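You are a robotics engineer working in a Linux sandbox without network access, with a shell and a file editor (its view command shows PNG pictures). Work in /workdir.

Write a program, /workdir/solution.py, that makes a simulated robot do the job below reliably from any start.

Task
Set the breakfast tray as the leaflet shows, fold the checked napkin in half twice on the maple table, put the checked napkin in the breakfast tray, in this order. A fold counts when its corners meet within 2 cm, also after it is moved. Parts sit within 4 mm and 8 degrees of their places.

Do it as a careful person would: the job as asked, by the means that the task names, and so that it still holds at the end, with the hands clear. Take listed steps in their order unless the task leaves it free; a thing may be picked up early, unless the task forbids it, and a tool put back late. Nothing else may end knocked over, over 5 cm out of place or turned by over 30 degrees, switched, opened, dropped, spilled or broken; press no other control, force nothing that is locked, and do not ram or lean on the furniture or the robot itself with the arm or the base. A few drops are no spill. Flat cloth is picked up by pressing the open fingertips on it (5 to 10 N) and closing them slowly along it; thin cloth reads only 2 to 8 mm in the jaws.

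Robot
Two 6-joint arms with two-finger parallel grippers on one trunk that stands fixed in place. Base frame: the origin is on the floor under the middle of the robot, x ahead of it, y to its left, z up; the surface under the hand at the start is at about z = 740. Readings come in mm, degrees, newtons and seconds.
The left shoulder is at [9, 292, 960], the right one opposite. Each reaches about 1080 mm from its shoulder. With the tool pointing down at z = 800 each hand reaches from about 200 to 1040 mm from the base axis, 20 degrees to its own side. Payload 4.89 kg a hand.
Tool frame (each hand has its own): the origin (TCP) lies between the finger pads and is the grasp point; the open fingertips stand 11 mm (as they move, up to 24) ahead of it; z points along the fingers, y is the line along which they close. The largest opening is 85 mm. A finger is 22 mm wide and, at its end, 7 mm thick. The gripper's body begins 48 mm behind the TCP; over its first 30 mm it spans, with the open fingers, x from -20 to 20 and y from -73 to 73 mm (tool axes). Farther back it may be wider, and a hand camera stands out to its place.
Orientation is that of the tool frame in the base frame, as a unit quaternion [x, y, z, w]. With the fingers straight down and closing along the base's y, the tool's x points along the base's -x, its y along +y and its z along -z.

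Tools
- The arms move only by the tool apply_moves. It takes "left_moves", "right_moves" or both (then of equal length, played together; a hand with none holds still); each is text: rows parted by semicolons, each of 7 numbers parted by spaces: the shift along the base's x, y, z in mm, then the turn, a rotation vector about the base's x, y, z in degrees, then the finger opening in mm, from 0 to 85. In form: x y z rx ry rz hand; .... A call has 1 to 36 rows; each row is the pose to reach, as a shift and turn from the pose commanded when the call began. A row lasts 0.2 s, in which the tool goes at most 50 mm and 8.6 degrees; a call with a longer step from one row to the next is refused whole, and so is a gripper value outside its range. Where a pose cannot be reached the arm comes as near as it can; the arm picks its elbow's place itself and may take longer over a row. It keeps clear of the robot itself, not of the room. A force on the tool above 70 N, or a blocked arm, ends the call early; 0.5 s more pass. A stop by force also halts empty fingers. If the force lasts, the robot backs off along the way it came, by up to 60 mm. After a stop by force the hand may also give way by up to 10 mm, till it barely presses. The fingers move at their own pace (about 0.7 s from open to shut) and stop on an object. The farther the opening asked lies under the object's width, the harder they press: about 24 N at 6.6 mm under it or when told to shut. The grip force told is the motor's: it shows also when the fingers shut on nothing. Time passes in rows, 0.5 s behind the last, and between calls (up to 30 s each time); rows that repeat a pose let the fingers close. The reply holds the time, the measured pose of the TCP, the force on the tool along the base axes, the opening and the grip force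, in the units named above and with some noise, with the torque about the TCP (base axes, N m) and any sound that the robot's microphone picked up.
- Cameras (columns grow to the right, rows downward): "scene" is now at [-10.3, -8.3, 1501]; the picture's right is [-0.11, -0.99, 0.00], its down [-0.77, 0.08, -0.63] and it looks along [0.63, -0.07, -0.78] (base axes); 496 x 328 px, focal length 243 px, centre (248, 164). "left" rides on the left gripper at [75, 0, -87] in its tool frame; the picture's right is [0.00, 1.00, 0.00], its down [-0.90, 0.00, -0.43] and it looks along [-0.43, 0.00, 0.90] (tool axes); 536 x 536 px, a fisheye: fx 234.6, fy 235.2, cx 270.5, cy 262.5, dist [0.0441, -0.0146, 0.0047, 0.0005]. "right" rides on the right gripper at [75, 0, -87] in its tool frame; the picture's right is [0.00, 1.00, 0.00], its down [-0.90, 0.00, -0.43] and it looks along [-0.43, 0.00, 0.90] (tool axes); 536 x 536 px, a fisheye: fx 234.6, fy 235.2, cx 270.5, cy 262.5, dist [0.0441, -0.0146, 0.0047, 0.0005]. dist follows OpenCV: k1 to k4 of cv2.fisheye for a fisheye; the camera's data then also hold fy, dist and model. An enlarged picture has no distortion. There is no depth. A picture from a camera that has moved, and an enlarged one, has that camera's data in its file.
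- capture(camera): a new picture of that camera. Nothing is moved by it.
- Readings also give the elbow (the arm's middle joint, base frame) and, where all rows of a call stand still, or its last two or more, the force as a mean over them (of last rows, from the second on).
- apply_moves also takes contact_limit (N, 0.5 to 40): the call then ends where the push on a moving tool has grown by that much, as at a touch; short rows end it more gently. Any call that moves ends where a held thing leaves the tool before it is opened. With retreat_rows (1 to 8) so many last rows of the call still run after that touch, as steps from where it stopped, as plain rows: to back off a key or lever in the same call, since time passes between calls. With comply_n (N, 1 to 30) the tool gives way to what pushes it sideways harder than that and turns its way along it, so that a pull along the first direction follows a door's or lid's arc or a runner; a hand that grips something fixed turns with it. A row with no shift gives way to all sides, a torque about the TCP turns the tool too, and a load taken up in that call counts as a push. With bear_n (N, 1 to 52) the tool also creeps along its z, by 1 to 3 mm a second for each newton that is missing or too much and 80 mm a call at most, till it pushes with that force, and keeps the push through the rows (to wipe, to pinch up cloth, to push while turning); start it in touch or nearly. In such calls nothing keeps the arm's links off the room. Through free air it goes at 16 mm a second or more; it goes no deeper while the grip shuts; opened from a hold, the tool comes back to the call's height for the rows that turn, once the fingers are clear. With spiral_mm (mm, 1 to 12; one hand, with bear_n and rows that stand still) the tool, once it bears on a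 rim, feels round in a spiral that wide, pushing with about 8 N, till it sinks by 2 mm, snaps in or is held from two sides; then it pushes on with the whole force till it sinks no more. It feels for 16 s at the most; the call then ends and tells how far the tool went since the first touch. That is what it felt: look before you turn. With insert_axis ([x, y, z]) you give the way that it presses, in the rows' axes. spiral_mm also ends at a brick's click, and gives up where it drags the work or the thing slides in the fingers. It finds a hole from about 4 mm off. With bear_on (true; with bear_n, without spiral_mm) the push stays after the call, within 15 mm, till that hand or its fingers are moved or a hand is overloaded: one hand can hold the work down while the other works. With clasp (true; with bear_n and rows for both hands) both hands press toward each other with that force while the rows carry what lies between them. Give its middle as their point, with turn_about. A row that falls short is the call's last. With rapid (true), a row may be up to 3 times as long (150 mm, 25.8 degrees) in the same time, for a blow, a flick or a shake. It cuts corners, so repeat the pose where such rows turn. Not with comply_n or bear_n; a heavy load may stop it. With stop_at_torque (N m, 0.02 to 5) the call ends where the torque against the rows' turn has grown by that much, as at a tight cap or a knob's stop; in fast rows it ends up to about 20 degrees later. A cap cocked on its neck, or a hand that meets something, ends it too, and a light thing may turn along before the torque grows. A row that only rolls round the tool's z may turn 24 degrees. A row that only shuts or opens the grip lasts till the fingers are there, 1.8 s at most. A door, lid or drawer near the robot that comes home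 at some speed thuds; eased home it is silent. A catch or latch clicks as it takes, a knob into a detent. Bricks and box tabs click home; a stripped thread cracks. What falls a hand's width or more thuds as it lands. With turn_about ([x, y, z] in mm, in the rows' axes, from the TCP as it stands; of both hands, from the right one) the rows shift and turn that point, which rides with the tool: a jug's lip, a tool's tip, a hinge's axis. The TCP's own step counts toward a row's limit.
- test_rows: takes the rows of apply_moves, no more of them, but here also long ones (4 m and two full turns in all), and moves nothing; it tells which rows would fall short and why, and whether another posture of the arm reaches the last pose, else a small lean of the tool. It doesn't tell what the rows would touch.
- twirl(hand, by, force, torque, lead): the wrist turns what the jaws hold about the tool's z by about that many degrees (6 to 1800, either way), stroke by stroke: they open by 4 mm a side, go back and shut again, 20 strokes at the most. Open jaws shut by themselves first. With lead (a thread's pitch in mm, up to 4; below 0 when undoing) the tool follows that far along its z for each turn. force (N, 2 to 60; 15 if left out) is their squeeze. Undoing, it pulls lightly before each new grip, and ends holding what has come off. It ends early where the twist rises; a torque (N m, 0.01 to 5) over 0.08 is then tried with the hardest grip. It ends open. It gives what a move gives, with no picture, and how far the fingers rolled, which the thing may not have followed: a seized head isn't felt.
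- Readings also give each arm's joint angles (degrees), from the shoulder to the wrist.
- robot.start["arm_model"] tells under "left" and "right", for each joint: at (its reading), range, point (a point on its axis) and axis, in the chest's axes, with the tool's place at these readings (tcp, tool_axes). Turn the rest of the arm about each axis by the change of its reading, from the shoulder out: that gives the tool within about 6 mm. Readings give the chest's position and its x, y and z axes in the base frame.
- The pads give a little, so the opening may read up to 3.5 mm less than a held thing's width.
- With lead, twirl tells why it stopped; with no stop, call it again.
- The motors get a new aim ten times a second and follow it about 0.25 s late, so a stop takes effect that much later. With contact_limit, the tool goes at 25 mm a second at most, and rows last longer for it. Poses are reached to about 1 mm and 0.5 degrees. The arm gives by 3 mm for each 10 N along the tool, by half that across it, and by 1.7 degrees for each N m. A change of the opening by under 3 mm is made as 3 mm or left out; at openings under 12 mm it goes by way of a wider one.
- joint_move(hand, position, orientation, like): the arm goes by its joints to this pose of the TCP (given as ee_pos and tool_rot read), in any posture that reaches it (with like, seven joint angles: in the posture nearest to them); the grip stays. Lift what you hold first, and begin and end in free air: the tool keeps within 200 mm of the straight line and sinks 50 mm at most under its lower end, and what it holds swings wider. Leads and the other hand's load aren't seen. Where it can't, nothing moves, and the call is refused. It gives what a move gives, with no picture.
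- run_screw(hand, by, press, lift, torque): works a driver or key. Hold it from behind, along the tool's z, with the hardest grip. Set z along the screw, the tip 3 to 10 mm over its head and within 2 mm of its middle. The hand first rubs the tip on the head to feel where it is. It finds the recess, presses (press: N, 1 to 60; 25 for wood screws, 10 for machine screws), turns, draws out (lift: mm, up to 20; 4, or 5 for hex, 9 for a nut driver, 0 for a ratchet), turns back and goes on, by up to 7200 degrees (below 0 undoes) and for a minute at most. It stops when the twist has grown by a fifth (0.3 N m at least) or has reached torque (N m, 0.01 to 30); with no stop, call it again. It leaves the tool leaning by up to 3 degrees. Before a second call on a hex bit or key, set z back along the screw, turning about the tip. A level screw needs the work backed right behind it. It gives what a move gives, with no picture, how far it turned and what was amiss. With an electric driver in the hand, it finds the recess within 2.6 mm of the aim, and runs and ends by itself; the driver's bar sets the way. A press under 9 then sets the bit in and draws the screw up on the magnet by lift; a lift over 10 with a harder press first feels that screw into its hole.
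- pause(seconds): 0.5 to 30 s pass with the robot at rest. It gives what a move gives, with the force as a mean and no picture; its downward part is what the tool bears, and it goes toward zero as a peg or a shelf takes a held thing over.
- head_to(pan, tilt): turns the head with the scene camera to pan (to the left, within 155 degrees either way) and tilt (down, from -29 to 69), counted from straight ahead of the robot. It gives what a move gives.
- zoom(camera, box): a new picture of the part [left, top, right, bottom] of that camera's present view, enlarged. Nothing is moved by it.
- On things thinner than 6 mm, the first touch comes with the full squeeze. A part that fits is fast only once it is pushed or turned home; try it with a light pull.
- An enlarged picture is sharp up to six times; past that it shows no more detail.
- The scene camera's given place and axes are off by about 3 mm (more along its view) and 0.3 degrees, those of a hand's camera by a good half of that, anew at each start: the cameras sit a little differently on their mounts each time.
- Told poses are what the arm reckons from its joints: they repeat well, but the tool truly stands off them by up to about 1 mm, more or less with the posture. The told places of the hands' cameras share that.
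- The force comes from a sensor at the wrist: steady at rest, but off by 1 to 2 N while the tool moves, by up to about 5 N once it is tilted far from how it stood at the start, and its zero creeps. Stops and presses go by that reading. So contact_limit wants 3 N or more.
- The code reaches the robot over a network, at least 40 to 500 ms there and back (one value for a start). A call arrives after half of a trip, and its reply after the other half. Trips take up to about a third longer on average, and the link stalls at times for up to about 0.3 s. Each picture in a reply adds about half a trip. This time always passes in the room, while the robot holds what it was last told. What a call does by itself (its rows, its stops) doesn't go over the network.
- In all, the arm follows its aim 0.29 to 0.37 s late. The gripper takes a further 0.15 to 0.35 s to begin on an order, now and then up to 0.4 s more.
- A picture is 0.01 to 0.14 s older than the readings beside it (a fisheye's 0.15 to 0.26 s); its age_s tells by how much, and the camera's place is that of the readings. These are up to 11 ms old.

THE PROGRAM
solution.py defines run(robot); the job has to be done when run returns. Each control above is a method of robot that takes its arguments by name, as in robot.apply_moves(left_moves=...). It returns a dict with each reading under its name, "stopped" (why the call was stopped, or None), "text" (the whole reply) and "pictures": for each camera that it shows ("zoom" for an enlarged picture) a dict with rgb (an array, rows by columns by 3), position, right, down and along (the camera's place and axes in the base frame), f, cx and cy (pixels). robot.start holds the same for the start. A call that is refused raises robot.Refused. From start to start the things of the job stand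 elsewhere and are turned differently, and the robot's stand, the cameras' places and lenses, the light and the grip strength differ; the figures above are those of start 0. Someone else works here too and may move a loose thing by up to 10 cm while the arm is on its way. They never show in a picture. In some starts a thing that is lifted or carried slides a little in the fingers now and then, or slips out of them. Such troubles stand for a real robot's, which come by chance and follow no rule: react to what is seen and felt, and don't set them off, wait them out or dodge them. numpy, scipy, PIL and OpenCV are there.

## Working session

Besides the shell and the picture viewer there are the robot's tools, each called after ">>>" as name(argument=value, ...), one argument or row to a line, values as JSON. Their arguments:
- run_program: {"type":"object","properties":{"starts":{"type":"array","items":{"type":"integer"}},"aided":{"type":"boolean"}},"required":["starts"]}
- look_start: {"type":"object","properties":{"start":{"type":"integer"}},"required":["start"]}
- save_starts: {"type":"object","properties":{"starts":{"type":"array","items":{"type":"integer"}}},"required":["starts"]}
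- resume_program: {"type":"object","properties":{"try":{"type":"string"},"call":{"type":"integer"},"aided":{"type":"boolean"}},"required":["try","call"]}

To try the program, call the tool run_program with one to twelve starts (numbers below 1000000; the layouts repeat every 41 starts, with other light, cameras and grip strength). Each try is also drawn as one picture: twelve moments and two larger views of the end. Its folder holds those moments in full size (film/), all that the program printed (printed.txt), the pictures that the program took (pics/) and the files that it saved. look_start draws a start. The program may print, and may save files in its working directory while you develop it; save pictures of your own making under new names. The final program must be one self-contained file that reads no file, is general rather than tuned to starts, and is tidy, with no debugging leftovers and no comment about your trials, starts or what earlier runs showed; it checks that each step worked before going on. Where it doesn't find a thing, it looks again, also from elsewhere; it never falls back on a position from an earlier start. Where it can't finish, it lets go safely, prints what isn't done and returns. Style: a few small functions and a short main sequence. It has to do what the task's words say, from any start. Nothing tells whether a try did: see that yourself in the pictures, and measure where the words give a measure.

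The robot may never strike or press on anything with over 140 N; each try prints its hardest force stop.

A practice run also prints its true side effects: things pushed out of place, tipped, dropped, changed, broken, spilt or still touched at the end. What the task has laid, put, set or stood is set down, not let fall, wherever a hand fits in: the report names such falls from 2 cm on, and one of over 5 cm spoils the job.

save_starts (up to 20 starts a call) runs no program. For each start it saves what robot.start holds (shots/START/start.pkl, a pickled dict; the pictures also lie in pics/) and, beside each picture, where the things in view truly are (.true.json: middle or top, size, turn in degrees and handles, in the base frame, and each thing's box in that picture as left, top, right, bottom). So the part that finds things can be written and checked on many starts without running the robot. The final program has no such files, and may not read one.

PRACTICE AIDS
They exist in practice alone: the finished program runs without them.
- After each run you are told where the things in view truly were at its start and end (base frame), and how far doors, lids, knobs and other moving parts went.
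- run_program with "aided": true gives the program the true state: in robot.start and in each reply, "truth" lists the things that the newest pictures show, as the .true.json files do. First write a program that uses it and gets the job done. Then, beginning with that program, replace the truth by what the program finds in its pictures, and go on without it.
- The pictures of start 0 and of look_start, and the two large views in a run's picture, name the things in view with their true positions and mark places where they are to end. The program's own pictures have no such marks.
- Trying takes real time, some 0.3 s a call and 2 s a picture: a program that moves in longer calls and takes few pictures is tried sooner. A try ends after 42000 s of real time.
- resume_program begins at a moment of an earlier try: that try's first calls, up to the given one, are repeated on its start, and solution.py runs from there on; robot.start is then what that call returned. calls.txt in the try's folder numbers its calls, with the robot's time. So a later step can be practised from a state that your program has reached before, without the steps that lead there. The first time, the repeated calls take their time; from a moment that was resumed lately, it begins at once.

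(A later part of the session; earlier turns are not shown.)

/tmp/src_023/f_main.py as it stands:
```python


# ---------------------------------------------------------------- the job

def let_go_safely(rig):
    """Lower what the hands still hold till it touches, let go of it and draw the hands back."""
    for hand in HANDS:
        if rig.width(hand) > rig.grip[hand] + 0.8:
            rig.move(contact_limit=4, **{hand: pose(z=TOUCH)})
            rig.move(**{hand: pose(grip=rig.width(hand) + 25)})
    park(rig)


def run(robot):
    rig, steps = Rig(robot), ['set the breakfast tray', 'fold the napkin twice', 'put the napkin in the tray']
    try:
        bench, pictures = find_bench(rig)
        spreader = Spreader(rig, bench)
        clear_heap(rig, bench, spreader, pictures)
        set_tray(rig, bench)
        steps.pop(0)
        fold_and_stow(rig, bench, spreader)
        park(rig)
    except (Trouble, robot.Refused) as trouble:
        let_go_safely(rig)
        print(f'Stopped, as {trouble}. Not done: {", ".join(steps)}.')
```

```bash
cd /workdir && cat src/a_base.py src/b_tray.py
```

```text
"""Set the breakfast tray, fold the checked napkin twice and lay it in the tray."""
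from dataclasses import dataclass, field, replace
from itertools import permutations, product

import cv2
import numpy as np
from scipy import ndimage, signal
from scipy.optimize import least_squares
from scipy.spatial.transform import Rotation

HANDS = ('left', 'right')
SIGN = {'left': 1, 'right': -1}
KEEP = np.nan
TABLE = 740.0           # height of the table top
TOUCH = TABLE + 24.5    # height of the TCP when nearly shut fingertips rest on the table
ARM_BASE = {'left': np.array([60.0, 420.0]), 'right': np.array([60.0, -420.0])}
PARK = {'left': (400, 480), 'right': (400, -600)}
HIGH = 1065.0           # height of a parked hand


class Trouble(Exception):
    """A step cannot be finished."""


# ---------------------------------------------------------------- plane geometry

def unit(v):
    return np.asarray(v, float) / np.linalg.norm(v)


def perp(v):
    return np.array([-v[1], v[0]])


def heading(degrees):
    return np.array([np.cos(np.radians(degrees)), np.sin(np.radians(degrees))])


def bearing(v):
    return float(np.degrees(np.arctan2(v[1], v[0])))


def wrap(value, period):
    return (value + period / 2) % period - period / 2


def dist(a, b):
    return float(np.linalg.norm(np.subtract(a, b)))


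# ---------------------------------------------------------------- arms and cameras

def pose(xy=(KEEP, KEEP), z=KEEP, yaw=KEEP, tilt=KEEP, lean=KEEP, grip=KEEP):
    """A hand's way point; what is left out stays as it is.

    The fingers point down and close across the heading `yaw`. `tilt` swings them toward that
    heading, `lean` swings them to its left. The camera sits on the side opposite the heading.
    """
    return np.array([xy[0], xy[1], z, yaw, tilt, lean, grip], float)


def attitude(p):
    return Rotation.from_euler('ZXY', [p[3], p[5], 180 - p[4]], degrees=True)


def aim(point, back, yaw, tilt, grip=KEEP, lean=0.0):
    """The way point from which the fingers point at a place, `back` mm away."""
    way = pose(point[:2], point[2], yaw, tilt, lean, grip)
    way[:3] -= attitude(way).apply([0, 0, back])
    return way


def finger_length(opening):
    """How far the fingertips stand ahead of the TCP."""
    return float(np.interp(opening, (0, 41, 60, 72, 85), (TOUCH - TABLE, 23.5, 20.5, 16.7, 11)))


def easy_yaw(hand, xy, yaw):
    """Of the two headings that close the fingers along the same line, the one that suits the arm."""
    outward = bearing(xy - ARM_BASE[hand])
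    return outward + wrap(yaw - outward, 180)


def project(picture, points):
    d = np.asarray(points, float) - picture['position']
    x, y, z = d @ picture['right'], d @ picture['down'], d @ picture['along']
    if picture.get('model') == 'fisheye':
        radius = np.hypot(x, y) + 1e-9
        angle = np.arctan2(radius, z)
        scale = angle * np.polyval([*picture['dist'][::-1], 1], angle ** 2) / radius
    else:
        scale = 1 / np.maximum(z, 1e-3)
    return np.stack([picture['cx'] + picture['f'] * x * scale,
                     picture['cy'] + picture.get('fy', picture['f']) * y * scale], -1)


class Rig:
    """The robot, driven by absolute way points."""

    def __init__(self, robot):
        self.robot, self.reply = robot, robot.start
        self.yaw = {hand: 0.0 for hand in HANDS}
        self.grip = {hand: min(85.0, self.width(hand)) for hand in HANDS}
        self.cameras = dict(robot.start['pictures'])
        self.mounted = {hand: (self.position(hand), self.rotation(hand)) for hand in HANDS}
        self.offset = {camera: np.zeros(3) for camera in (*HANDS, 'scene')}

    def position(self, hand):
        return np.array(self.reply[hand + '_ee_pos'], float)

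    def rotation(self, hand):
        return Rotation.from_quat(self.reply[hand + '_tool_rot'])

    def width(self, hand):
        return self.reply[hand + '_gripper_width']

    def pose(self, hand):
        upright = self.rotation(hand) * Rotation.from_euler('Y', -180, degrees=True)
        yaw, lean, tilt = upright.as_euler('ZXY', degrees=True)
        yaw = self.yaw[hand] + wrap(yaw - self.yaw[hand], 360)
        return np.array([*self.position(hand), yaw, -tilt, lean, self.grip[hand]])

    def move(self, step=40, left=None, right=None, **options):
        """Take one hand or both through way points; tells why the move stopped early, if it did."""
        ways = {hand: np.atleast_2d(way) for hand, way in zip(HANDS, (left, right)) if way is not None}
        rapid = options.get('rapid')
        paths = {hand: [self.pose(hand)] for hand in ways}
        for k in range(max(map(len, ways.values()))):
            legs = {hand: np.nan_to_num((way[k] if k < len(way) else pose()) - paths[hand][-1])
                    for hand, way in ways.items()}
            count = max(max(np.linalg.norm(leg[:3]) / step, np.abs(leg[3:6]).sum() / (20 if rapid else 8))
                        for leg in legs.values())
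            count = max(1, int(np.ceil(count)))
            for hand, leg in legs.items():
                start = paths[hand][-1]
                paths[hand] += [start + leg * (i + 1) / count for i in range(count)]
                if rapid:
                    paths[hand].append(start + leg)
        for first in range(1, len(next(iter(paths.values()))), 36):
            stopped = self.send({hand: path[first:first + 36] for hand, path in paths.items()}, options)
            if stopped:
                return stopped
        return None

    def travel(self, **ways):
        """A quick move through free air."""
        return self.move(step=100, rapid=True, **ways)

    def insist(self, step=40, **ways):
        """A move that goes on to its last way point when it is cut short, as by a slip."""
        if self.move(step, **ways):
            self.move(step, **{hand: np.atleast_2d(way)[-1] for hand, way in ways.items()})

    def rows(self, paths):
        rows = {}
        for hand, path in paths.items():
            origin, back, turn, table = self.position(hand), self.rotation(hand).inv(), np.zeros(3), []
            for way in path:
                short = (attitude(way) * back).as_rotvec(degrees=True)
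                turn = min(short, short * (1 - 360 / max(np.linalg.norm(short), 1)), key=lambda v: dist(v, turn))
                table.append((*(way[:3] - origin), *turn, np.clip(np.nan_to_num(way[6], nan=self.grip[hand]), 0, 85)))
            rows[hand + '_moves'] = '; '.join(' '.join(f'{v:.2f}' for v in row) for row in table)
        return rows

    def reaches(self, **paths):
        return 'fall short' not in self.robot.test_rows(**self.rows(paths))['text']

    def send(self, paths, options):
        self.reply = self.robot.apply_moves(**self.rows(paths), **options)
        for hand, path in paths.items():
            self.yaw[hand], self.grip[hand] = path[-1][3], path[-1][6]
        return self.reply['stopped']

    def capture(self, camera):
        self.cameras[camera] = self.robot.capture(camera=camera)['pictures'][camera]
        if camera in HANDS:
            self.mounted[camera] = self.position(camera), self.rotation(camera)
        return self.cameras[camera]

    def camera(self, name):
        """A camera's data at its present place."""
        data = dict(self.cameras[name])
        if name in HANDS:
            origin, rotation = self.mounted[name]
            turn = self.rotation(name) * rotation.inv()
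            data.update({axis: turn.apply(np.array(data[axis])) for axis in ('right', 'down', 'along')})
            data['position'] = self.position(name) + turn.apply(data['position'] - origin)
        return data

    def zoom(self, camera, xy, half, z=TABLE):
        """An enlarged picture of a level square."""
        data = self.camera(camera)
        seen = project(data, [(xy[0] + a, xy[1] + b, z) for a in (-half, half) for b in (-half, half)])
        size = np.array(data['rgb'].shape[1::-1])
        low = np.clip(seen.min(0), 0, size - 24)
        high = np.clip(seen.max(0), low + 24, size)
        picture = dict(self.robot.zoom(camera=camera, box=[int(v) for v in (*low, *high)])['pictures']['zoom'])
        offset = self.offset[camera]
        picture['position'] = picture['position'] + (self.rotation(camera).apply(offset) if camera in HANDS else offset)
        return picture

    def tiles(self, camera, xy, half, z=TABLE):
        """The same in four quarters, for more detail."""
        steps = (-half / 2, half / 2)
        return [self.zoom(camera, (xy[0] + a, xy[1] + b), half / 2 + 12, z) for a in steps for b in steps]


# ---------------------------------------------------------------- top views

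def blur(image, sigma):
    return cv2.GaussianBlur(np.asarray(image, np.float32), (0, 0), sigma)


def morph(mask, operation, radius):
    disc = cv2.getStructuringElement(cv2.MORPH_ELLIPSE, (2 * int(radius) + 1,) * 2)
    return cv2.morphologyEx(mask.astype(np.uint8), operation, disc) > 0


def away(mask):
    return cv2.distanceTransform((~mask).astype(np.uint8), cv2.DIST_L2, 5)


def largest(mask, weight=None):
    labels, count = ndimage.label(mask)
    if not count:
        return mask
    return labels == 1 + np.argmax(ndimage.sum(mask if weight is None else weight, labels, range(1, count + 1)))


class Top:
    """Pictures laid on a level plane; rows run along x, columns along y.

    `light`, `red` and `yellow` are logarithms of the brightness and of two colour ratios, less
    their values on the bare table, so they depend neither on exposure nor on colour cast.
    `glare` is how much of `light` makes up for the camera's saturation.
    """

    def __init__(self, pictures, centre, half, z=TABLE + 2, scale=1.0):
        self.z, self.scale, self.origin = z, scale, np.asarray(centre[:2], float) - half
        self.eye = np.asarray(pictures[0]['position'])
        steps = np.arange(int(2 * half / scale)) * scale
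        grid = np.broadcast_arrays(self.origin[0] + steps[:, None], self.origin[1] + steps[None, :], float(z))
        total = weight = 0
        for picture in pictures:
            u, v = np.moveaxis(project(picture, np.stack(grid, -1)) - 0.5, -1, 0).astype(np.float32)
            rows, columns = picture['rgb'].shape[:2]
            share = np.clip(np.minimum(np.minimum(u, columns - 1 - u), np.minimum(v, rows - 1 - v)), 0, 40)
            total = total + share[..., None] * cv2.remap(np.ascontiguousarray(picture['rgb']), u, v, cv2.INTER_LINEAR)
            weight = weight + share
        self.seen = weight > 0
        self.rgb = total / np.maximum(weight, 1e-6)[..., None]
        level = np.clip(blur(self.rgb, 1) / 255, 0.02, 0.985)
        lost = -0.18 * np.log(1 - level ** 4)
        r, g, b = np.moveaxis(np.log(level) + lost, -1, 0)
        self.glare = lost[..., 0]
        rough = blur(np.abs(blur(g - b, 2) - blur(g - b, 8)), 6)
        plain = self.seen & (rough < 0.035) & (g - b > 0.15)
        plain = plain if plain.any() else np.ones_like(plain)
        bare = plain & (r > np.percentile(r[plain], 80) - 0.25)
        self.light, self.red, self.yellow = (c - np.median(c[bare]) for c in (r, r - g, g - b))

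    def world(self, cells):
        return self.origin + np.asarray(cells, float) * self.scale

    def at(self, image, xy):
        cells = (np.asarray(xy) - self.origin) / self.scale
        flat = cells.reshape(-1, 2).T
        return ndimage.map_coordinates(np.asarray(image, np.float32), flat, order=1).reshape(cells.shape[:-1])


# ---------------------------------------------------------------- seeing the table, the trays and the parts

FLOOR = TABLE + 4.5     # floor of either tray
BLOCK = TABLE + 17      # top of the block with the holes
HOLES = ((-88.3, 21), (-22.5, 21), (37.9, 16), (93.4, 16))    # place along the row, radius
ROW = 120.9             # distance of the row from the tray's middle
EGG_RADII = (21.1, 24.7, 31.3)      # across, to the blunt end, to the point
EGG_SEAT = 25.0         # height of an egg's foot above that of its cup
MIDDLE = np.array([740.0, -150.0])      # about the middle of the table
UP = np.array([0.0, 0.0, 1.0])


@dataclass
class Tray:
    centre: np.ndarray
    yaw: float
    size: tuple = (250, 330)

    def at(self, along, across):
        return self.centre + along * heading(self.yaw) + across * heading(self.yaw + 90)

    @property
    def middle(self):
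        """The middle of the free floor beside the block."""
        return self.at(0, -39)

    def hole(self, k):
        return self.at(HOLES[k][0], ROW)

    def depth(self, xy):
        """How far a place lies inside the outline; below 0 outside."""
        offset = np.asarray(xy) - self.centre
        return np.minimum(self.size[0] / 2 - np.abs(offset @ heading(self.yaw)),
                          self.size[1] / 2 - np.abs(offset @ heading(self.yaw + 90)))


@dataclass
class Bench:
    front: np.ndarray   # middle of the table's front edge
    tray: Tray
    side: Tray
    seats: dict = field(default_factory=dict)   # where the part in each hole was last seen

    def note_seat(self, k, foot):
        self.seats[k] = foot
        self.tray.centre += (foot[:2] - self.tray.hole(k)) / 2

    @property
    def lane(self):
        """The place on the front edge behind which the napkin is folded."""
        return np.array([self.front[0], max(self.front[1] + 45, -60)])

    def ground(self, xy):
        return FLOOR if max(self.tray.depth(xy), self.side.depth(xy)) > 0 else TABLE

    def free(self, xy, closing):
        """Whether both fingertips of a pinch come down on the table or on a tray's floor, clear of the rest."""
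        tips = xy + np.outer((-24, 24), closing)
        depths = [tray.depth(tips) for tray in (self.tray, self.side)]
        return (tips[:, 0].min() > self.front[0] + 5 and all(d.max() < -16 or d.min() > 26 for d in depths)
                and min(dist(xy, self.tray.hole(k)) for k in range(4)) > 100)


@dataclass
class Kind:
    """A round part. It is gripped `waist` above its foot, `ahead` in front of the TCP."""
    name: str
    profile: tuple      # heights and radii of what shows
    width: float
    waist: float
    ahead: float
    clear: float        # least score of a sighting

    @property
    def height(self):
        return self.profile[-1][0]


CUP = Kind('egg cup', ((0, 19.5), (21, 19.5), (22, 22), (43.5, 24.5)), 49, 43, 0, 0.4)
EGG = Kind('egg', ((18, 20), (24, 21), (34, 20), (42, 17.3), (49, 12.8), (54, 6.3), (55.5, 1)), 41, 24.2, 15, 0.17)
SALT = Kind('salt shaker', ((0, 14.5), (56.5, 14.5)), 30, 44, 0, 0.06)
PEPPER = Kind('pepper shaker', SALT.profile, 30, 44, 0, 0.06)


def cells(top, radius):
    steps = np.arange(-int(radius / top.scale), int(radius / top.scale) + 1) * top.scale
    return np.dstack(np.meshgrid(steps, steps, indexing='ij'))


def contrast(image, depth, band):
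    """How much higher an image is just inside a shape than just outside; `depth` is 0 on its outline."""
    weight = depth * np.exp(-(depth / band) ** 2 / 2)
    weight /= np.where(weight > 0, weight[weight > 0].sum(), -weight[weight < 0].sum())
    return cv2.filter2D(np.asarray(image, np.float32), -1, weight.astype(np.float32))


def peaks(top, score, centre, radius, least):
    """The places near a centre where a score has a high point above `least`, the highest first."""
    high = np.argwhere((score == ndimage.maximum_filter(score, int(25 / top.scale))) & (score > least) & top.seen)
    found = []
    for cell in sorted(high, key=lambda cell: -score[tuple(cell)]):
        if dist(top.world(cell), centre[:2]) < radius:
            patch = cv2.getRectSubPix(np.asarray(score, np.float32), (5, 5), tuple(map(float, cell[::-1])))
            patch = cv2.resize(patch, (25, 25), interpolation=cv2.INTER_CUBIC)
            found.append(top.world(cell + (np.array(np.unravel_index(patch.argmax(), patch.shape)) - 12) / 5))
    return found


def see_rectangle(top, image, size, least):
    """The tray of a size inside whose outline an image is higher than outside."""
    grid = cells(top, np.hypot(*size) / 2 + 30)

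    def fit(yaw):
        score = contrast(image * top.seen, Tray(0, yaw, size).depth(grid) + 6, 8)
        return score.max(), yaw, np.unravel_index(score.argmax(), score.shape)

    rough = max(map(fit, range(0, 180, 4)))[1]
    score, yaw, cell = max(map(fit, np.arange(rough - 3, rough + 3.1, 0.5)))
    return Tray(top.world(cell), yaw, size) if score > least else None


def hole_score(top, k, band):
    return contrast(-top.light, HOLES[k][1] - np.linalg.norm(cells(top, 35), axis=-1), band)


def see_tray(top, known=None):
    """The breakfast tray: darker and redder than the table. Its holes tell which way round it is."""
    brown = np.clip(np.minimum(top.red * 14, -top.light * 3), 0, 1) * (top.yellow > -0.15)
    tray = see_rectangle(top, brown, (250, 330), 0.25)
    if tray is None or known:
        return tray and Tray(tray.centre, known.yaw + wrap(tray.yaw - known.yaw, 180))
    scores, shifts = [hole_score(top, k, 3) for k in range(4)], cells(top, 21).reshape(-1, 2)

    def fit(yaw):
        score = np.min([top.at(scores[k], Tray(tray.centre + shifts, yaw).hole(k)) for k in range(4)], 0)
        return score.max(), yaw, score.argmax()

    _, yaw, k = max(fit(tray.yaw + half + turn) for half in (0, -180) for turn in range(-3, 4))
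    return Tray(tray.centre + shifts[k], yaw)


def see_side_tray(top):
    grey = (top.yellow < -0.25) & (np.abs(top.red + 0.25) < 0.15) & (top.light < -0.2)
    return see_rectangle(top, grey, (280, 330), 0.35)


def see_front(top):
    """The middle of the table's front edge; the wood that is seen begins with the front face below it."""
    wood = (top.seen & (np.abs(top.red) < 0.2) & (np.abs(top.yellow) < 0.2) & (top.light > -0.8))
    wood = largest(morph(wood, cv2.MORPH_OPEN, 15 / top.scale))
    columns = wood.sum(0) * top.scale > 150
    front = np.median(wood.argmax(0)[columns])
    rows = wood[int(front + 200 / top.scale):int(front + 750 / top.scale)]
    return top.world((front - 0.5, np.percentile(rows.argmax(1), 15))) + (10, 648)


def silhouette(top, profile, foot, axis=UP):
    """How far the cells around the foot of a round part lie inside its outline."""
    side, turns = unit(np.cross(axis, (1, 1, 1))), np.array([heading(a) for a in range(0, 360, 5)])
    ring = turns @ np.array([side, np.cross(axis, side)])
    rays = np.vstack([foot + height * axis + radius * ring for height, radius in profile]) - top.eye
    points = top.eye[:2] + rays[:, :2] * (top.z - top.eye[2]) / rays[:, 2:] - foot[:2]
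    return np.min((points @ turns.T).max(0) - cells(top, 75) @ turns.T, axis=-1)


def colour(top, kind):
    """An image in which a kind of part stands out: cups are blue, eggs reddish, the salt is white, the pepper black."""
    blue = top.light - top.red - top.yellow
    return {CUP.name: -top.red - top.yellow, EGG.name: top.red,
            SALT.name: np.clip(blue, 0, 0.6), PEPPER.name: np.clip(-blue - 0.8, 0, 0.6)}[kind.name]


def dot_rings(top):
    """Responds to the six holes in a shaker's cap."""
    level = np.log(blur(top.rgb[..., 1], 0.4 / top.scale) + 8)
    disc = cv2.getStructuringElement(cv2.MORPH_ELLIPSE, (2 * int(2.5 / top.scale) + 1,) * 2)
    dots = blur(cv2.morphologyEx(level, cv2.MORPH_BLACKHAT, disc), 0.5 / top.scale)

    def ring(first):
        shifts = (5.5 / top.scale * heading(a) for a in range(first, first + 360, 60))
        return [cv2.warpAffine(dots, np.array([[1, 0, b], [0, 1, a]]), dots.shape[::-1]) for a, b in shifts]

    return np.max([np.min(ring(a), 0) - np.mean(ring(a + 30), 0) for a in range(0, 60, 10)], 0)


def is_white(picture, xy, foot):
    """Tells the salt from the pepper by the side that faces the camera."""
    facing = bearing(picture['position'][:2] - xy)
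    side = [(*(xy + 15 * heading(facing + a)), foot + z) for a in (-25, 0, 25) for z in (18, 25, 32)]
    cap = [(*(xy + 10 * heading(a)), foot + SALT.height) for a in range(0, 360, 45)]
    levels = [ndimage.map_coordinates(picture['rgb'][..., 2], project(picture, p).T[::-1], order=0) for p in (side, cap)]
    return np.median(levels[0]) > 0.7 * np.median(levels[1])


def see_shapes(picture, kind, foot, radius, scale=0.5):
    """The feet of the upright parts of a kind's shape within `radius` of `foot`."""
    shaker = kind in (SALT, PEPPER)
    top = Top([picture], foot, radius + 55, foot[2] + (kind.height if shaker else kind.waist), scale)
    if shaker:
        score = dot_rings(top)
    else:
        score = contrast(colour(top, kind), silhouette(top, kind.profile, foot), 3 * scale)
    score = np.where(morph(top.seen, cv2.MORPH_ERODE, 30 / scale), score, 0)
    return [np.array([*xy, foot[2]]) for xy in peaks(top, score, foot, radius, kind.clear)]


def see_parts(picture, kind, foot, radius, scale=0.5):
    return [seen for seen in see_shapes(picture, kind, foot, radius, scale)
            if kind not in (SALT, PEPPER) or is_white(picture, seen[:2], seen[2]) == (kind is SALT)]


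def see_blots(pictures, kind):
    """Places on the table with a kind's colour and size, whichever way up the part is; the clearest first."""
    top = Top(pictures, MIDDLE, 700, TABLE + 20, 2.0)
    return peaks(top, contrast(colour(top, kind), 20 - np.linalg.norm(cells(top, 60), axis=-1), 8), MIDDLE, 700, 0.1)


def slopes(image, steep=1e-9):
    """The directions in which an image rises, as complex numbers; they are shorter than 1 where it is not `steep`."""
    rise = np.dstack(np.gradient(image)) @ (1, 1j)
    return rise / np.maximum(np.abs(rise), steep)


def traced(edges, depth, power):
    """How well edges follow a shape's outline: with `power` 1 they rise toward its inside, with 2 either way."""
    line = np.exp(-depth ** 2 / 2)
    return signal.correlate(edges, slopes(depth) ** power * line / line.sum(), 'same', 'fft').real


def see_fallen(picture, kind, ground, least):
    """The middle of a cup or shaker near a place and the way from its foot to its top, if it does not stand upright."""
    top = Top([picture], ground, 85, ground[2] + 20)
    inside, blue = morph(top.seen, cv2.MORPH_ERODE, 3), -top.red - top.yellow
    body = kind.profile if kind is CUP else ((0, 14.5), (44.5, 14.5))
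    own = inside * slopes(blue if kind is CUP else (blue + top.light) * (1 if kind is SALT else -1), 0.06)
    every = inside * (slopes(top.light, 0.03) ** 2 + slopes(top.yellow, 0.03) ** 2) / 2

    def fit(axis):
        middle = ground + UP * (kind.height / 2 if axis[2] else np.mean(np.transpose(kind.profile)[1]))
        foot = middle - axis * kind.height / 2
        score = traced(own, silhouette(top, body, foot, axis), 1) + traced(every, silhouette(top, kind.profile, foot, axis), 2)
        found = top.world(np.unravel_index(score.argmax(), score.shape))
        return score.max() / 2, np.r_[found + (middle - foot)[:2], middle[2]], axis

    axes = [UP] * (least > 0.5) + [-UP] + [np.r_[heading(a), 0] for a in range(0, 360, 10)]
    score, middle, axis = max(map(fit, axes), key=lambda found: found[0])
    return (middle, axis) if score > least and axis[2] < 1 else None


def see_hole(picture, k, xy, radius):
    top = Top([picture], xy, radius + 32, BLOCK, 0.4)
    return next(iter(peaks(top, hole_score(top, k, 0.8), xy, radius, 0.25)), None)


def egg_outline(eye, centre, axis):
    """Points of an egg's outline as a camera sees it, and the outward directions there."""
    view = unit(centre - eye)
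    side, turn = unit(np.cross(view, (0, 0, 1))), np.linspace(0, 2 * np.pi, 90, endpoint=False)[:, None]
    normal = np.cos(turn) * side + np.sin(turn) * np.cross(side, view) - view * 23 / dist(centre, eye)
    across, rise = EGG_RADII[0], normal @ axis
    length = np.where(rise > 0, EGG_RADII[2], EGG_RADII[1])
    point = across ** 2 * normal + ((length ** 2 - across ** 2) * rise)[:, None] * axis
    return centre + point / np.sqrt((point * normal).sum(1))[:, None], normal


def first_edges(picture, tint, points, normals, reach):
    """For lines that start inside a plain shape: how far from their points the shape ends, and whether it does."""
    steps = np.arange(-reach - 0.5, reach + 0.6, 0.125)
    cells = project(picture, points[:, None] + steps[:, None] * normals[:, None]) - 0.5
    lines = cv2.remap(tint, *np.moveaxis(cells, -1, 0).astype(np.float32), cv2.INTER_LINEAR)
    slope = np.linalg.norm(lines[:, 8:] - lines[:, :-8], axis=2)
    edge = (slope == ndimage.maximum_filter1d(slope, 9)) & (slope > 0.06)
    return steps[edge.argmax(1) + 4], edge.any(1)


def fit_egg(pictures, tints, guess, axis, rim):
    """Fit an egg's outline above a rim; tells the share of it that lies on edges, the egg's centre and its axis."""
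    def outlines(state):
        return [egg_outline(picture['position'], centre, unit(state[:3]))
                for picture, centre in zip(pictures, state[3:].reshape(-1, 3))]

    def misfit(state):
        gaps = [((points - edges) * normals).sum(1)[valid] for (points, normals), (edges, valid) in zip(outlines(state), seen)]
        return np.concatenate([*gaps, 0.1 * (state[:3] - start[:3]), 0.03 * (state[3:] - start[3:])])

    state = start = np.r_[axis, np.tile(guess, len(pictures))]
    for reach, play in ((8, 2), (6, 1), (4, 0.4), (2, 0.15), (1, 0.08)):
        seen, count = [], 0
        for picture, tint, (points, normals) in zip(pictures, tints, outlines(state)):
            offsets, found = first_edges(picture, tint, points, normals, reach)
            seen.append((points + offsets[:, None] * normals, found & (points[:, 2] > rim + 1)))
            count += np.sum(points[:, 2] > rim + 1)
        state = least_squares(misfit, state, loss='cauchy', f_scale=play, max_nfev=25).x
    return np.sum(np.abs(misfit(state)[:-len(state)]) < 0.15) / max(count, 80), state[3:].reshape(-1, 3).mean(0), unit(state[:3])


def see_egg(pictures, guess, rim):
    """The centre of an egg in its cup, and its slant from the upright in degrees along x and y."""
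    levels = [np.log(blur(picture['rgb'], 1.2) + 8) for picture in pictures]
    tints = [2 * level - 1.65 * level.mean(2, keepdims=True) for level in levels]
    starts = [(0, (0, 0, 1)), (6, (0, 0, -1))]
    starts += [(rise, (*(side * heading(a)), up)) for rise, side, up in ((0, 0.3, 0.95), (8, 1, 0)) for a in range(0, 360, 60)]
    fits = []
    for rise, axis in starts:
        fits.append(fit_egg(pictures, tints, guess + (0, 0, rise), axis, rim))
        share, centre, axis = max(fits, key=lambda fit: fit[0])
        if share > 0.9 and len(fits) > 1:
            break
    return (centre, unit(axis[:2]) * np.degrees(np.arccos(axis[2]))) if share > 0.5 else None
```

```bash
cd /workdir && cat src/b2_set.py src/f_main.py
```

```text
# ---------------------------------------------------------------- setting the tray

PATCHES = [(x, y) for x in (530, 930) for y in (-580, -180, 220)]
LOOK = 150.0                # distance from which the hand looks at a part or a hole
RIM = FLOOR + CUP.height    # height of an egg cup's rim
SQUEEZE = 5.5               # the fingers are told to close this much beyond a part's width


def park(rig):
    rig.travel(**{hand: [pose(z=max(HIGH, rig.position(hand)[2])), pose(PARK[hand], HIGH, 0, 0, 0)] for hand in HANDS})


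def survey(rig, pan=-10):
    """Enlarged pictures of the whole table, with the hands out of the way."""
    park(rig)
    rig.robot.head_to(pan=pan, tilt=50)
    rig.capture('scene')
    return [rig.zoom('scene', xy, 215) for xy in PATCHES]


def find_bench(rig):
    """The table's front edge and the two trays, and the pictures that show them."""
    for pan in (-10, -25, 5):
        pictures = survey(rig, pan)
        top = Top(pictures, MIDDLE, 700, TABLE + 10, 3.0)
        tray, side = see_tray(top), see_side_tray(top)
        if tray and side:
            return Bench(see_front(Top(pictures, MIDDLE, 700, TABLE, 3.0)), tray, side), pictures
    raise Trouble('the two trays are not to be seen')


def find_tray_again(rig, bench):
    for pan in (-10, -25):
        tray = see_tray(Top(survey(rig, pan), MIDDLE, 700, TABLE + 10, 3.0), bench.tray)
        if tray:
            bench.tray = tray
            return
    raise Trouble('the breakfast tray is not to be seen')


def outward(xy):
    return bearing(xy[:2] - ARM_BASE['right'])


def stretch(xy):
    """How far the right arm has to reach for a place."""
    return dist(xy[:2], ARM_BASE['right'])


def inward(way, distance=120):
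    """A way point drawn toward the right arm's base, clear of the leaflet and of the end of its reach."""
    return np.r_[way[:2] - distance * heading(outward(way)), way[2:]]


def glance(rig, point, half=70):
    rig.robot.pause(seconds=0.5)
    return rig.zoom('right', point, half, point[2])


def calibrate(rig, bench):
    """See one hole from two sides. That tells how the cameras sit on their mounts and where the tray truly is."""
    for _ in range(3):
        k = min(range(4), key=lambda k: stretch(bench.tray.hole(k)))
        hole, seen, turns = np.array([*bench.tray.hole(k), BLOCK]), [], []
        for turn in (60, -60):
            rig.travel(right=inward(aim(hole, LOOK, outward(hole) + turn, 0, 70), max(0.0, stretch(hole) - 860)))
            seen.append(see_hole(glance(rig, hole), k, hole[:2], 30))
            turns.append(rig.rotation('right').as_matrix()[:2, :2])
        if all(xy is not None for xy in seen) and dist(*seen) < 11:
            rig.offset['right'][:2] = np.linalg.solve(turns[0] - turns[1], seen[1] - seen[0])
            rig.offset['scene'][:2] = seen[0] + turns[0] @ rig.offset['right'][:2] - hole[:2]
            bench.tray.centre += rig.offset['scene'][:2]
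            return
        find_tray_again(rig, bench)
    raise Trouble('the holes of the breakfast tray are not to be seen')


def loose(bench, places, barren=()):
    """Those places that lie on the open table, in front of the leaflet and away from the holes and the `barren` ones."""
    shunned = [*barren, *map(bench.tray.hole, range(4))]
    return [xy for xy in places if 20 < xy[0] - bench.front[0] < 580 and -640 < xy[1] - bench.front[1]
            and xy[1] < bench.side.centre[1] + 190 and all(dist(xy[:2], other) > 35 for other in shunned)]


def find_part(rig, bench, kind, count, barren):
    """The foot of the nearest of `count` loose parts of a kind; it is sought on the side tray, then all over the table."""
    side = np.r_[bench.side.centre, FLOOR]
    for look, shunned in enumerate((barren, barren, barren, ())):
        if look == 1:
            park(rig)
        places = loose(bench, see_blots(survey(rig), kind) if look > 1 else
                       see_parts(rig.zoom('scene', side, 160, FLOOR + 30), kind, side, 190, 0.8), shunned)
        if places:
            xy = min(places[:count], key=stretch)[:2]
            return np.r_[xy, bench.ground(xy)]
    raise Trouble(f'no loose {kind.name} is to be seen')


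def grips(rig, kind):
    return rig.grip['right'] < kind.width - 3.5 < rig.width('right') < max(kind.width, kind.height) + 3


def pick_up(rig, kind, foot, yaw, tilt, shortfall=0):
    """Grip a part, unless the fingers meet something more than `shortfall` before it; tells whether they hold it."""
    before, around = (aim(foot + kind.waist * UP, kind.ahead + back, yaw, tilt) for back in (42, 0))
    rig.move(step=45, right=before)
    if not rig.move(contact_limit=6, right=around) or dist(rig.position('right'), around[:3]) < shortfall:
        rig.move(right=pose(grip=kind.width - SQUEEZE))
    return grips(rig, kind)


def backed(rig, distance):
    """The right hand's way point that far back along its fingers."""
    way = rig.pose('right')
    way[:3] -= attitude(way).apply([0, 0, distance])
    return way


def withdraw(rig, kind):
    rig.move(right=pose(grip=max(kind.width, rig.width('right')) + 10))
    rig.move(right=backed(rig, LOOK - 15))


def carry(rig, point, yaw, tilt):
    """Lift the held part and take it to where the hand looks at a place."""
    lift, hover = np.array([0, 0, 25, 0, 0, 0, 0]), aim(point, LOOK, yaw, tilt)
    first = [rig.pose('right') + lift, backed(rig, 90) + lift] if rig.position('right')[2] < 860 else []
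    rig.insist(step=45, right=[*first, inward(hover), hover])


def lower(rig, kind, foot, yaw, tilt):
    """Lower the held part to a place, feeling for the hole where it lands on the rim; tells where it got down."""
    def above(height):
        return aim(foot + (0, 0, kind.waist + height), kind.ahead, yaw, tilt)

    def offset():
        return rig.position('right') - above(0)[:3]

    rig.insist(step=45, right=[above(60), above(30)])
    rig.move(contact_limit=4, right=above(-12))
    if kind is not EGG and offset()[2] > 4:
        rig.move(contact_limit=8, right=above(-3))
    if kind is not EGG and offset()[2] > 6:
        rig.move(right=[pose(), pose()], bear_n=8, spiral_mm=4, insert_axis=[0, 0, -1])
    return foot + offset() * (1, 1, 0) if offset()[2] < (16 if kind is EGG else 9) else None


def see_seat(rig, bench, kind, k, yaw, tilt):
    """Carry the held part over its hole; tells where its foot is to go, if the hole, or the cup in it, is seen."""
    point = np.array([*bench.tray.hole(k), RIM if kind is EGG else BLOCK])
    carry(rig, point, yaw, tilt)
    picture = glance(rig, point)
    if kind is not EGG:
        xy = see_hole(picture, k, point[:2], 18)
        return None if xy is None else np.array([*xy, FLOOR])
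    for cup in see_parts(picture, CUP, np.r_[point[:2], FLOOR], 18):
        return (bench.seats[k] if dist(cup, bench.seats[k]) < 5 else cup) + (0, 0, EGG_SEAT)
    return None


def look_at_egg(rig, centre, turns):
    pictures = []
    for turn in turns:
        rig.travel(right=[pose(z=max(rig.position('right')[2], 885)), aim(centre, 85, outward(centre) + turn, 30, 85)])
        pictures.append(glance(rig, centre, 45))
    rig.move(right=pose(z=910))
    return see_egg(pictures, centre, RIM)


def turn_egg(rig, centre, slant):
    """Grip an egg just above its cup's rim and take back its slant, as far as the hand can swing."""
    angle, out = min(np.linalg.norm(slant) - 3, 38), outward(centre)
    yaw = out + 30 + wrap(bearing(slant) - out - 30, 180)
    swings = np.outer(np.array([0, angle]) - min(angle / 2, 5), unit(slant))
    swings += heading(out) * max(0.0, (stretch(centre) - 912) / 4.4 - (swings @ heading(out)).min())
    before, after = swings @ np.transpose([heading(yaw), heading(yaw + 90)])
    depth = max(1.5, centre[2] - RIM - 0.8 - np.radians(np.abs(before)) @ (11, 24))

    def around(swing, height, grip=KEEP):
        return aim(centre + (0, 0, height), finger_length(EGG.width) - depth, yaw, swing[0], grip, swing[1])

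    rig.travel(right=inward(around(before, 85, EGG.width + 9), 20))
    rig.move(step=35, right=around(before, 25))
    rig.move(contact_limit=4, right=around(before, 0))
    rig.move(right=pose(grip=EGG.width - SQUEEZE))
    if grips(rig, EGG):
        rig.move(right=[around(before, 1.5 + angle / 5), around(after, 1.5 + angle / 5)])
        rig.move(step=3, contact_limit=3, right=around(after, 0))
    rig.move(right=pose(grip=EGG.width + 9))
    rig.move(right=[backed(rig, 35), inward(backed(rig, 70), 20)])


def sits(rig, kind, foot):
    """Where a part is seen to sit, if it is at its place.

    An egg rolls against its cup's wall, and is turned till it is upright enough.
    """
    waist = foot + (0, 0, kind.waist)
    if kind is not EGG:
        return next(iter(see_shapes(glance(rig, waist), kind, foot, 6)), None)
    for allowed in (6.5, 7, 7.2, 7.4, 7.6, 7.8, *[8] * 8):
        seen = look_at_egg(rig, waist, (-10, 70)) or look_at_egg(rig, waist, (45, -35))
        if seen is None or np.linalg.norm(seen[1]) < allowed:
            return seen and foot
        centre, slant = seen
        centre[2] = max(waist[2], centre[2] - 1.5) if np.linalg.norm(slant) > 40 else waist[2]
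        turn_egg(rig, centre, slant)
    raise Trouble('an egg does not stay upright in its cup')


def put_in(rig, bench, kind, k, tilt):
    """Lower the held part into hole `k`, or into the cup there; tells where its foot is, if it went in."""
    for again in (False, True):
        if again:
            find_tray_again(rig, bench)
        row = easy_yaw('right', bench.tray.hole(k), bench.tray.yaw)
        yaw = float(np.clip(outward(bench.tray.hole(k)), row - 45, row + 45))
        seat = see_seat(rig, bench, kind, k, yaw, tilt)
        if not grips(rig, kind):
            break
        if seat is not None:
            return lower(rig, kind, seat, yaw, tilt)
    return None


def stand_up(rig, bench, kind, middle, axis):
    """Lay a fallen part between the trays with its foot ahead or, if it lies so, swing it upright; tells whether it was moved."""
    spot, yaw = np.r_[bench.front + (380, -25), TABLE], outward(middle) if axis[2] else bearing(-axis)
    if axis[2] or dist(middle[:2], spot[:2]) < 60 and abs(yaw) < 30:
        ways = [(middle + 8 * axis, kind.width, (yaw, 55), (outward(spot) - 170, -35))]
    else:
        free = outward(middle) - 11     # the heading from which the wrist turns equally far either way
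        ways = [(middle, width, (free + wrap(yaw + turn - free, 360), 0), (turn, 0))
                for width, turn in ((kind.width, 0), (kind.height, -90))]
    for point, width, first, last in ways:
        held = replace(kind, width=width, waist=0, ahead=finger_length(width) + 10 - kind.width / 2)
        rig.travel(right=[pose(z=TABLE + 170), aim(point, 130, *first, width + 22)])
        moved = pick_up(rig, held, point, *first, shortfall=6)
        if moved:
            rig.insist(right=[pose(z=TABLE + 150), *(aim(spot + z * UP, held.ahead, *last) for z in (130, 55))])
            rig.move(contact_limit=3, right=aim(spot + 10 * UP, held.ahead, *last))
        withdraw(rig, held)
        if moved:
            break
    return moved


def fetch(rig, bench, kind, k, foot, yaw, tilt):
    """Take a part to its place, or back where it was if it does not go in; tells where it is seen to sit."""
    lift = UP * tilt / 6.5 * (kind is EGG)      # keeps the low edge of tilted fingers above the ring that an egg stands in
    seat = put_in(rig, bench, kind, k, tilt) if pick_up(rig, kind, foot + lift, yaw, tilt) else None
    if seat is None and grips(rig, kind):
        carry(rig, foot + kind.waist * UP, yaw, tilt)
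        lower(rig, kind, foot, yaw, tilt)
    withdraw(rig, kind)
    return None if seat is None else sits(rig, kind, seat)


def set_part(rig, bench, kind, k, count):
    """Put one of `count` loose parts of a kind in its place and see that it sits there."""
    barren = []
    for attempt, skew in enumerate((0, 0, -35, 35, 0, 0) * 3):
        barren, least = barren if attempt % 4 else [], 0.57 if kind is CUP else max(0.57 - attempt / 100, 0.45)
        guess = find_part(rig, bench, kind, count, barren)
        tilt = float(np.clip((max(stretch(guess), stretch(bench.tray.hole(k)) + 10) - 875) / 4.6, 0, 33))
        yaw = outward(guess) + skew * (1 - tilt / 40)
        rig.travel(right=aim(guess + kind.waist * UP, LOOK, yaw, tilt, kind.width + 24))
        picture = glance(rig, guess + kind.waist * UP)
        feet = loose(bench, see_parts(picture, kind, guess, 36))
        fallen = see_fallen(picture, kind, guess, least) if kind is CUP or kind is not EGG and not feet else None
        if feet and not fallen:
            seat = fetch(rig, bench, kind, k, feet[0], yaw, tilt)
            if seat is not None:
                bench.note_seat(k, seat)
                return rig.travel(right=inward(rig.pose('right')))
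        elif not (fallen and loose(bench, fallen[:1]) and stand_up(rig, bench, kind, *fallen)):
            barren.append(guess[:2])
        park(rig)
    raise Trouble(f'the {kind.name} does not come to its place')


def set_tray(rig, bench):
    """As on the leaflet: a cup in each wide hole, an egg in each cup, then the salt, and the pepper at the end."""
    calibrate(rig, bench)
    far, near = sorted((0, 1), key=lambda k: -stretch(bench.tray.hole(k)))
    for kind, k, count in ((CUP, far, 2), (CUP, near, 1), (EGG, far, 2), (EGG, near, 1), (SALT, 2, 1), (PEPPER, 3, 1)):
        set_part(rig, bench, kind, k, count)


# ---------------------------------------------------------------- the job

@dataclass
class Progress:
    tray_set: bool = False
    folds: int = 0

    def steps_left(self):
        steps = 'set the breakfast tray', 'fold the napkin twice', 'put the napkin in the tray'
        return steps[self.tray_set + (self.folds == 2):]


def let_go_safely(rig):
    """Lower what the hands still hold till it touches, let go of it and draw the hands back."""
    for hand in HANDS:
        if rig.width(hand) > rig.grip[hand] + 0.8:
            rig.move(contact_limit=4, **{hand: pose(z=TOUCH)})
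            rig.move(**{hand: pose(grip=rig.width(hand) + 25)})
    park(rig)


def run(robot):
    rig, progress = Rig(robot), Progress()
    try:
        bench, pictures = find_bench(rig)
        spreader = Spreader(rig, bench)
        clear_heap(rig, bench, spreader, pictures)
        set_tray(rig, bench)
        progress.tray_set = True
        fold_and_stow(rig, bench, spreader, progress)
        park(rig)
    except (Trouble, robot.Refused, ValueError) as trouble:
        let_go_safely(rig)
        print(f'Stopped, as {trouble}. Not done: {", ".join(progress.steps_left())}.')
```

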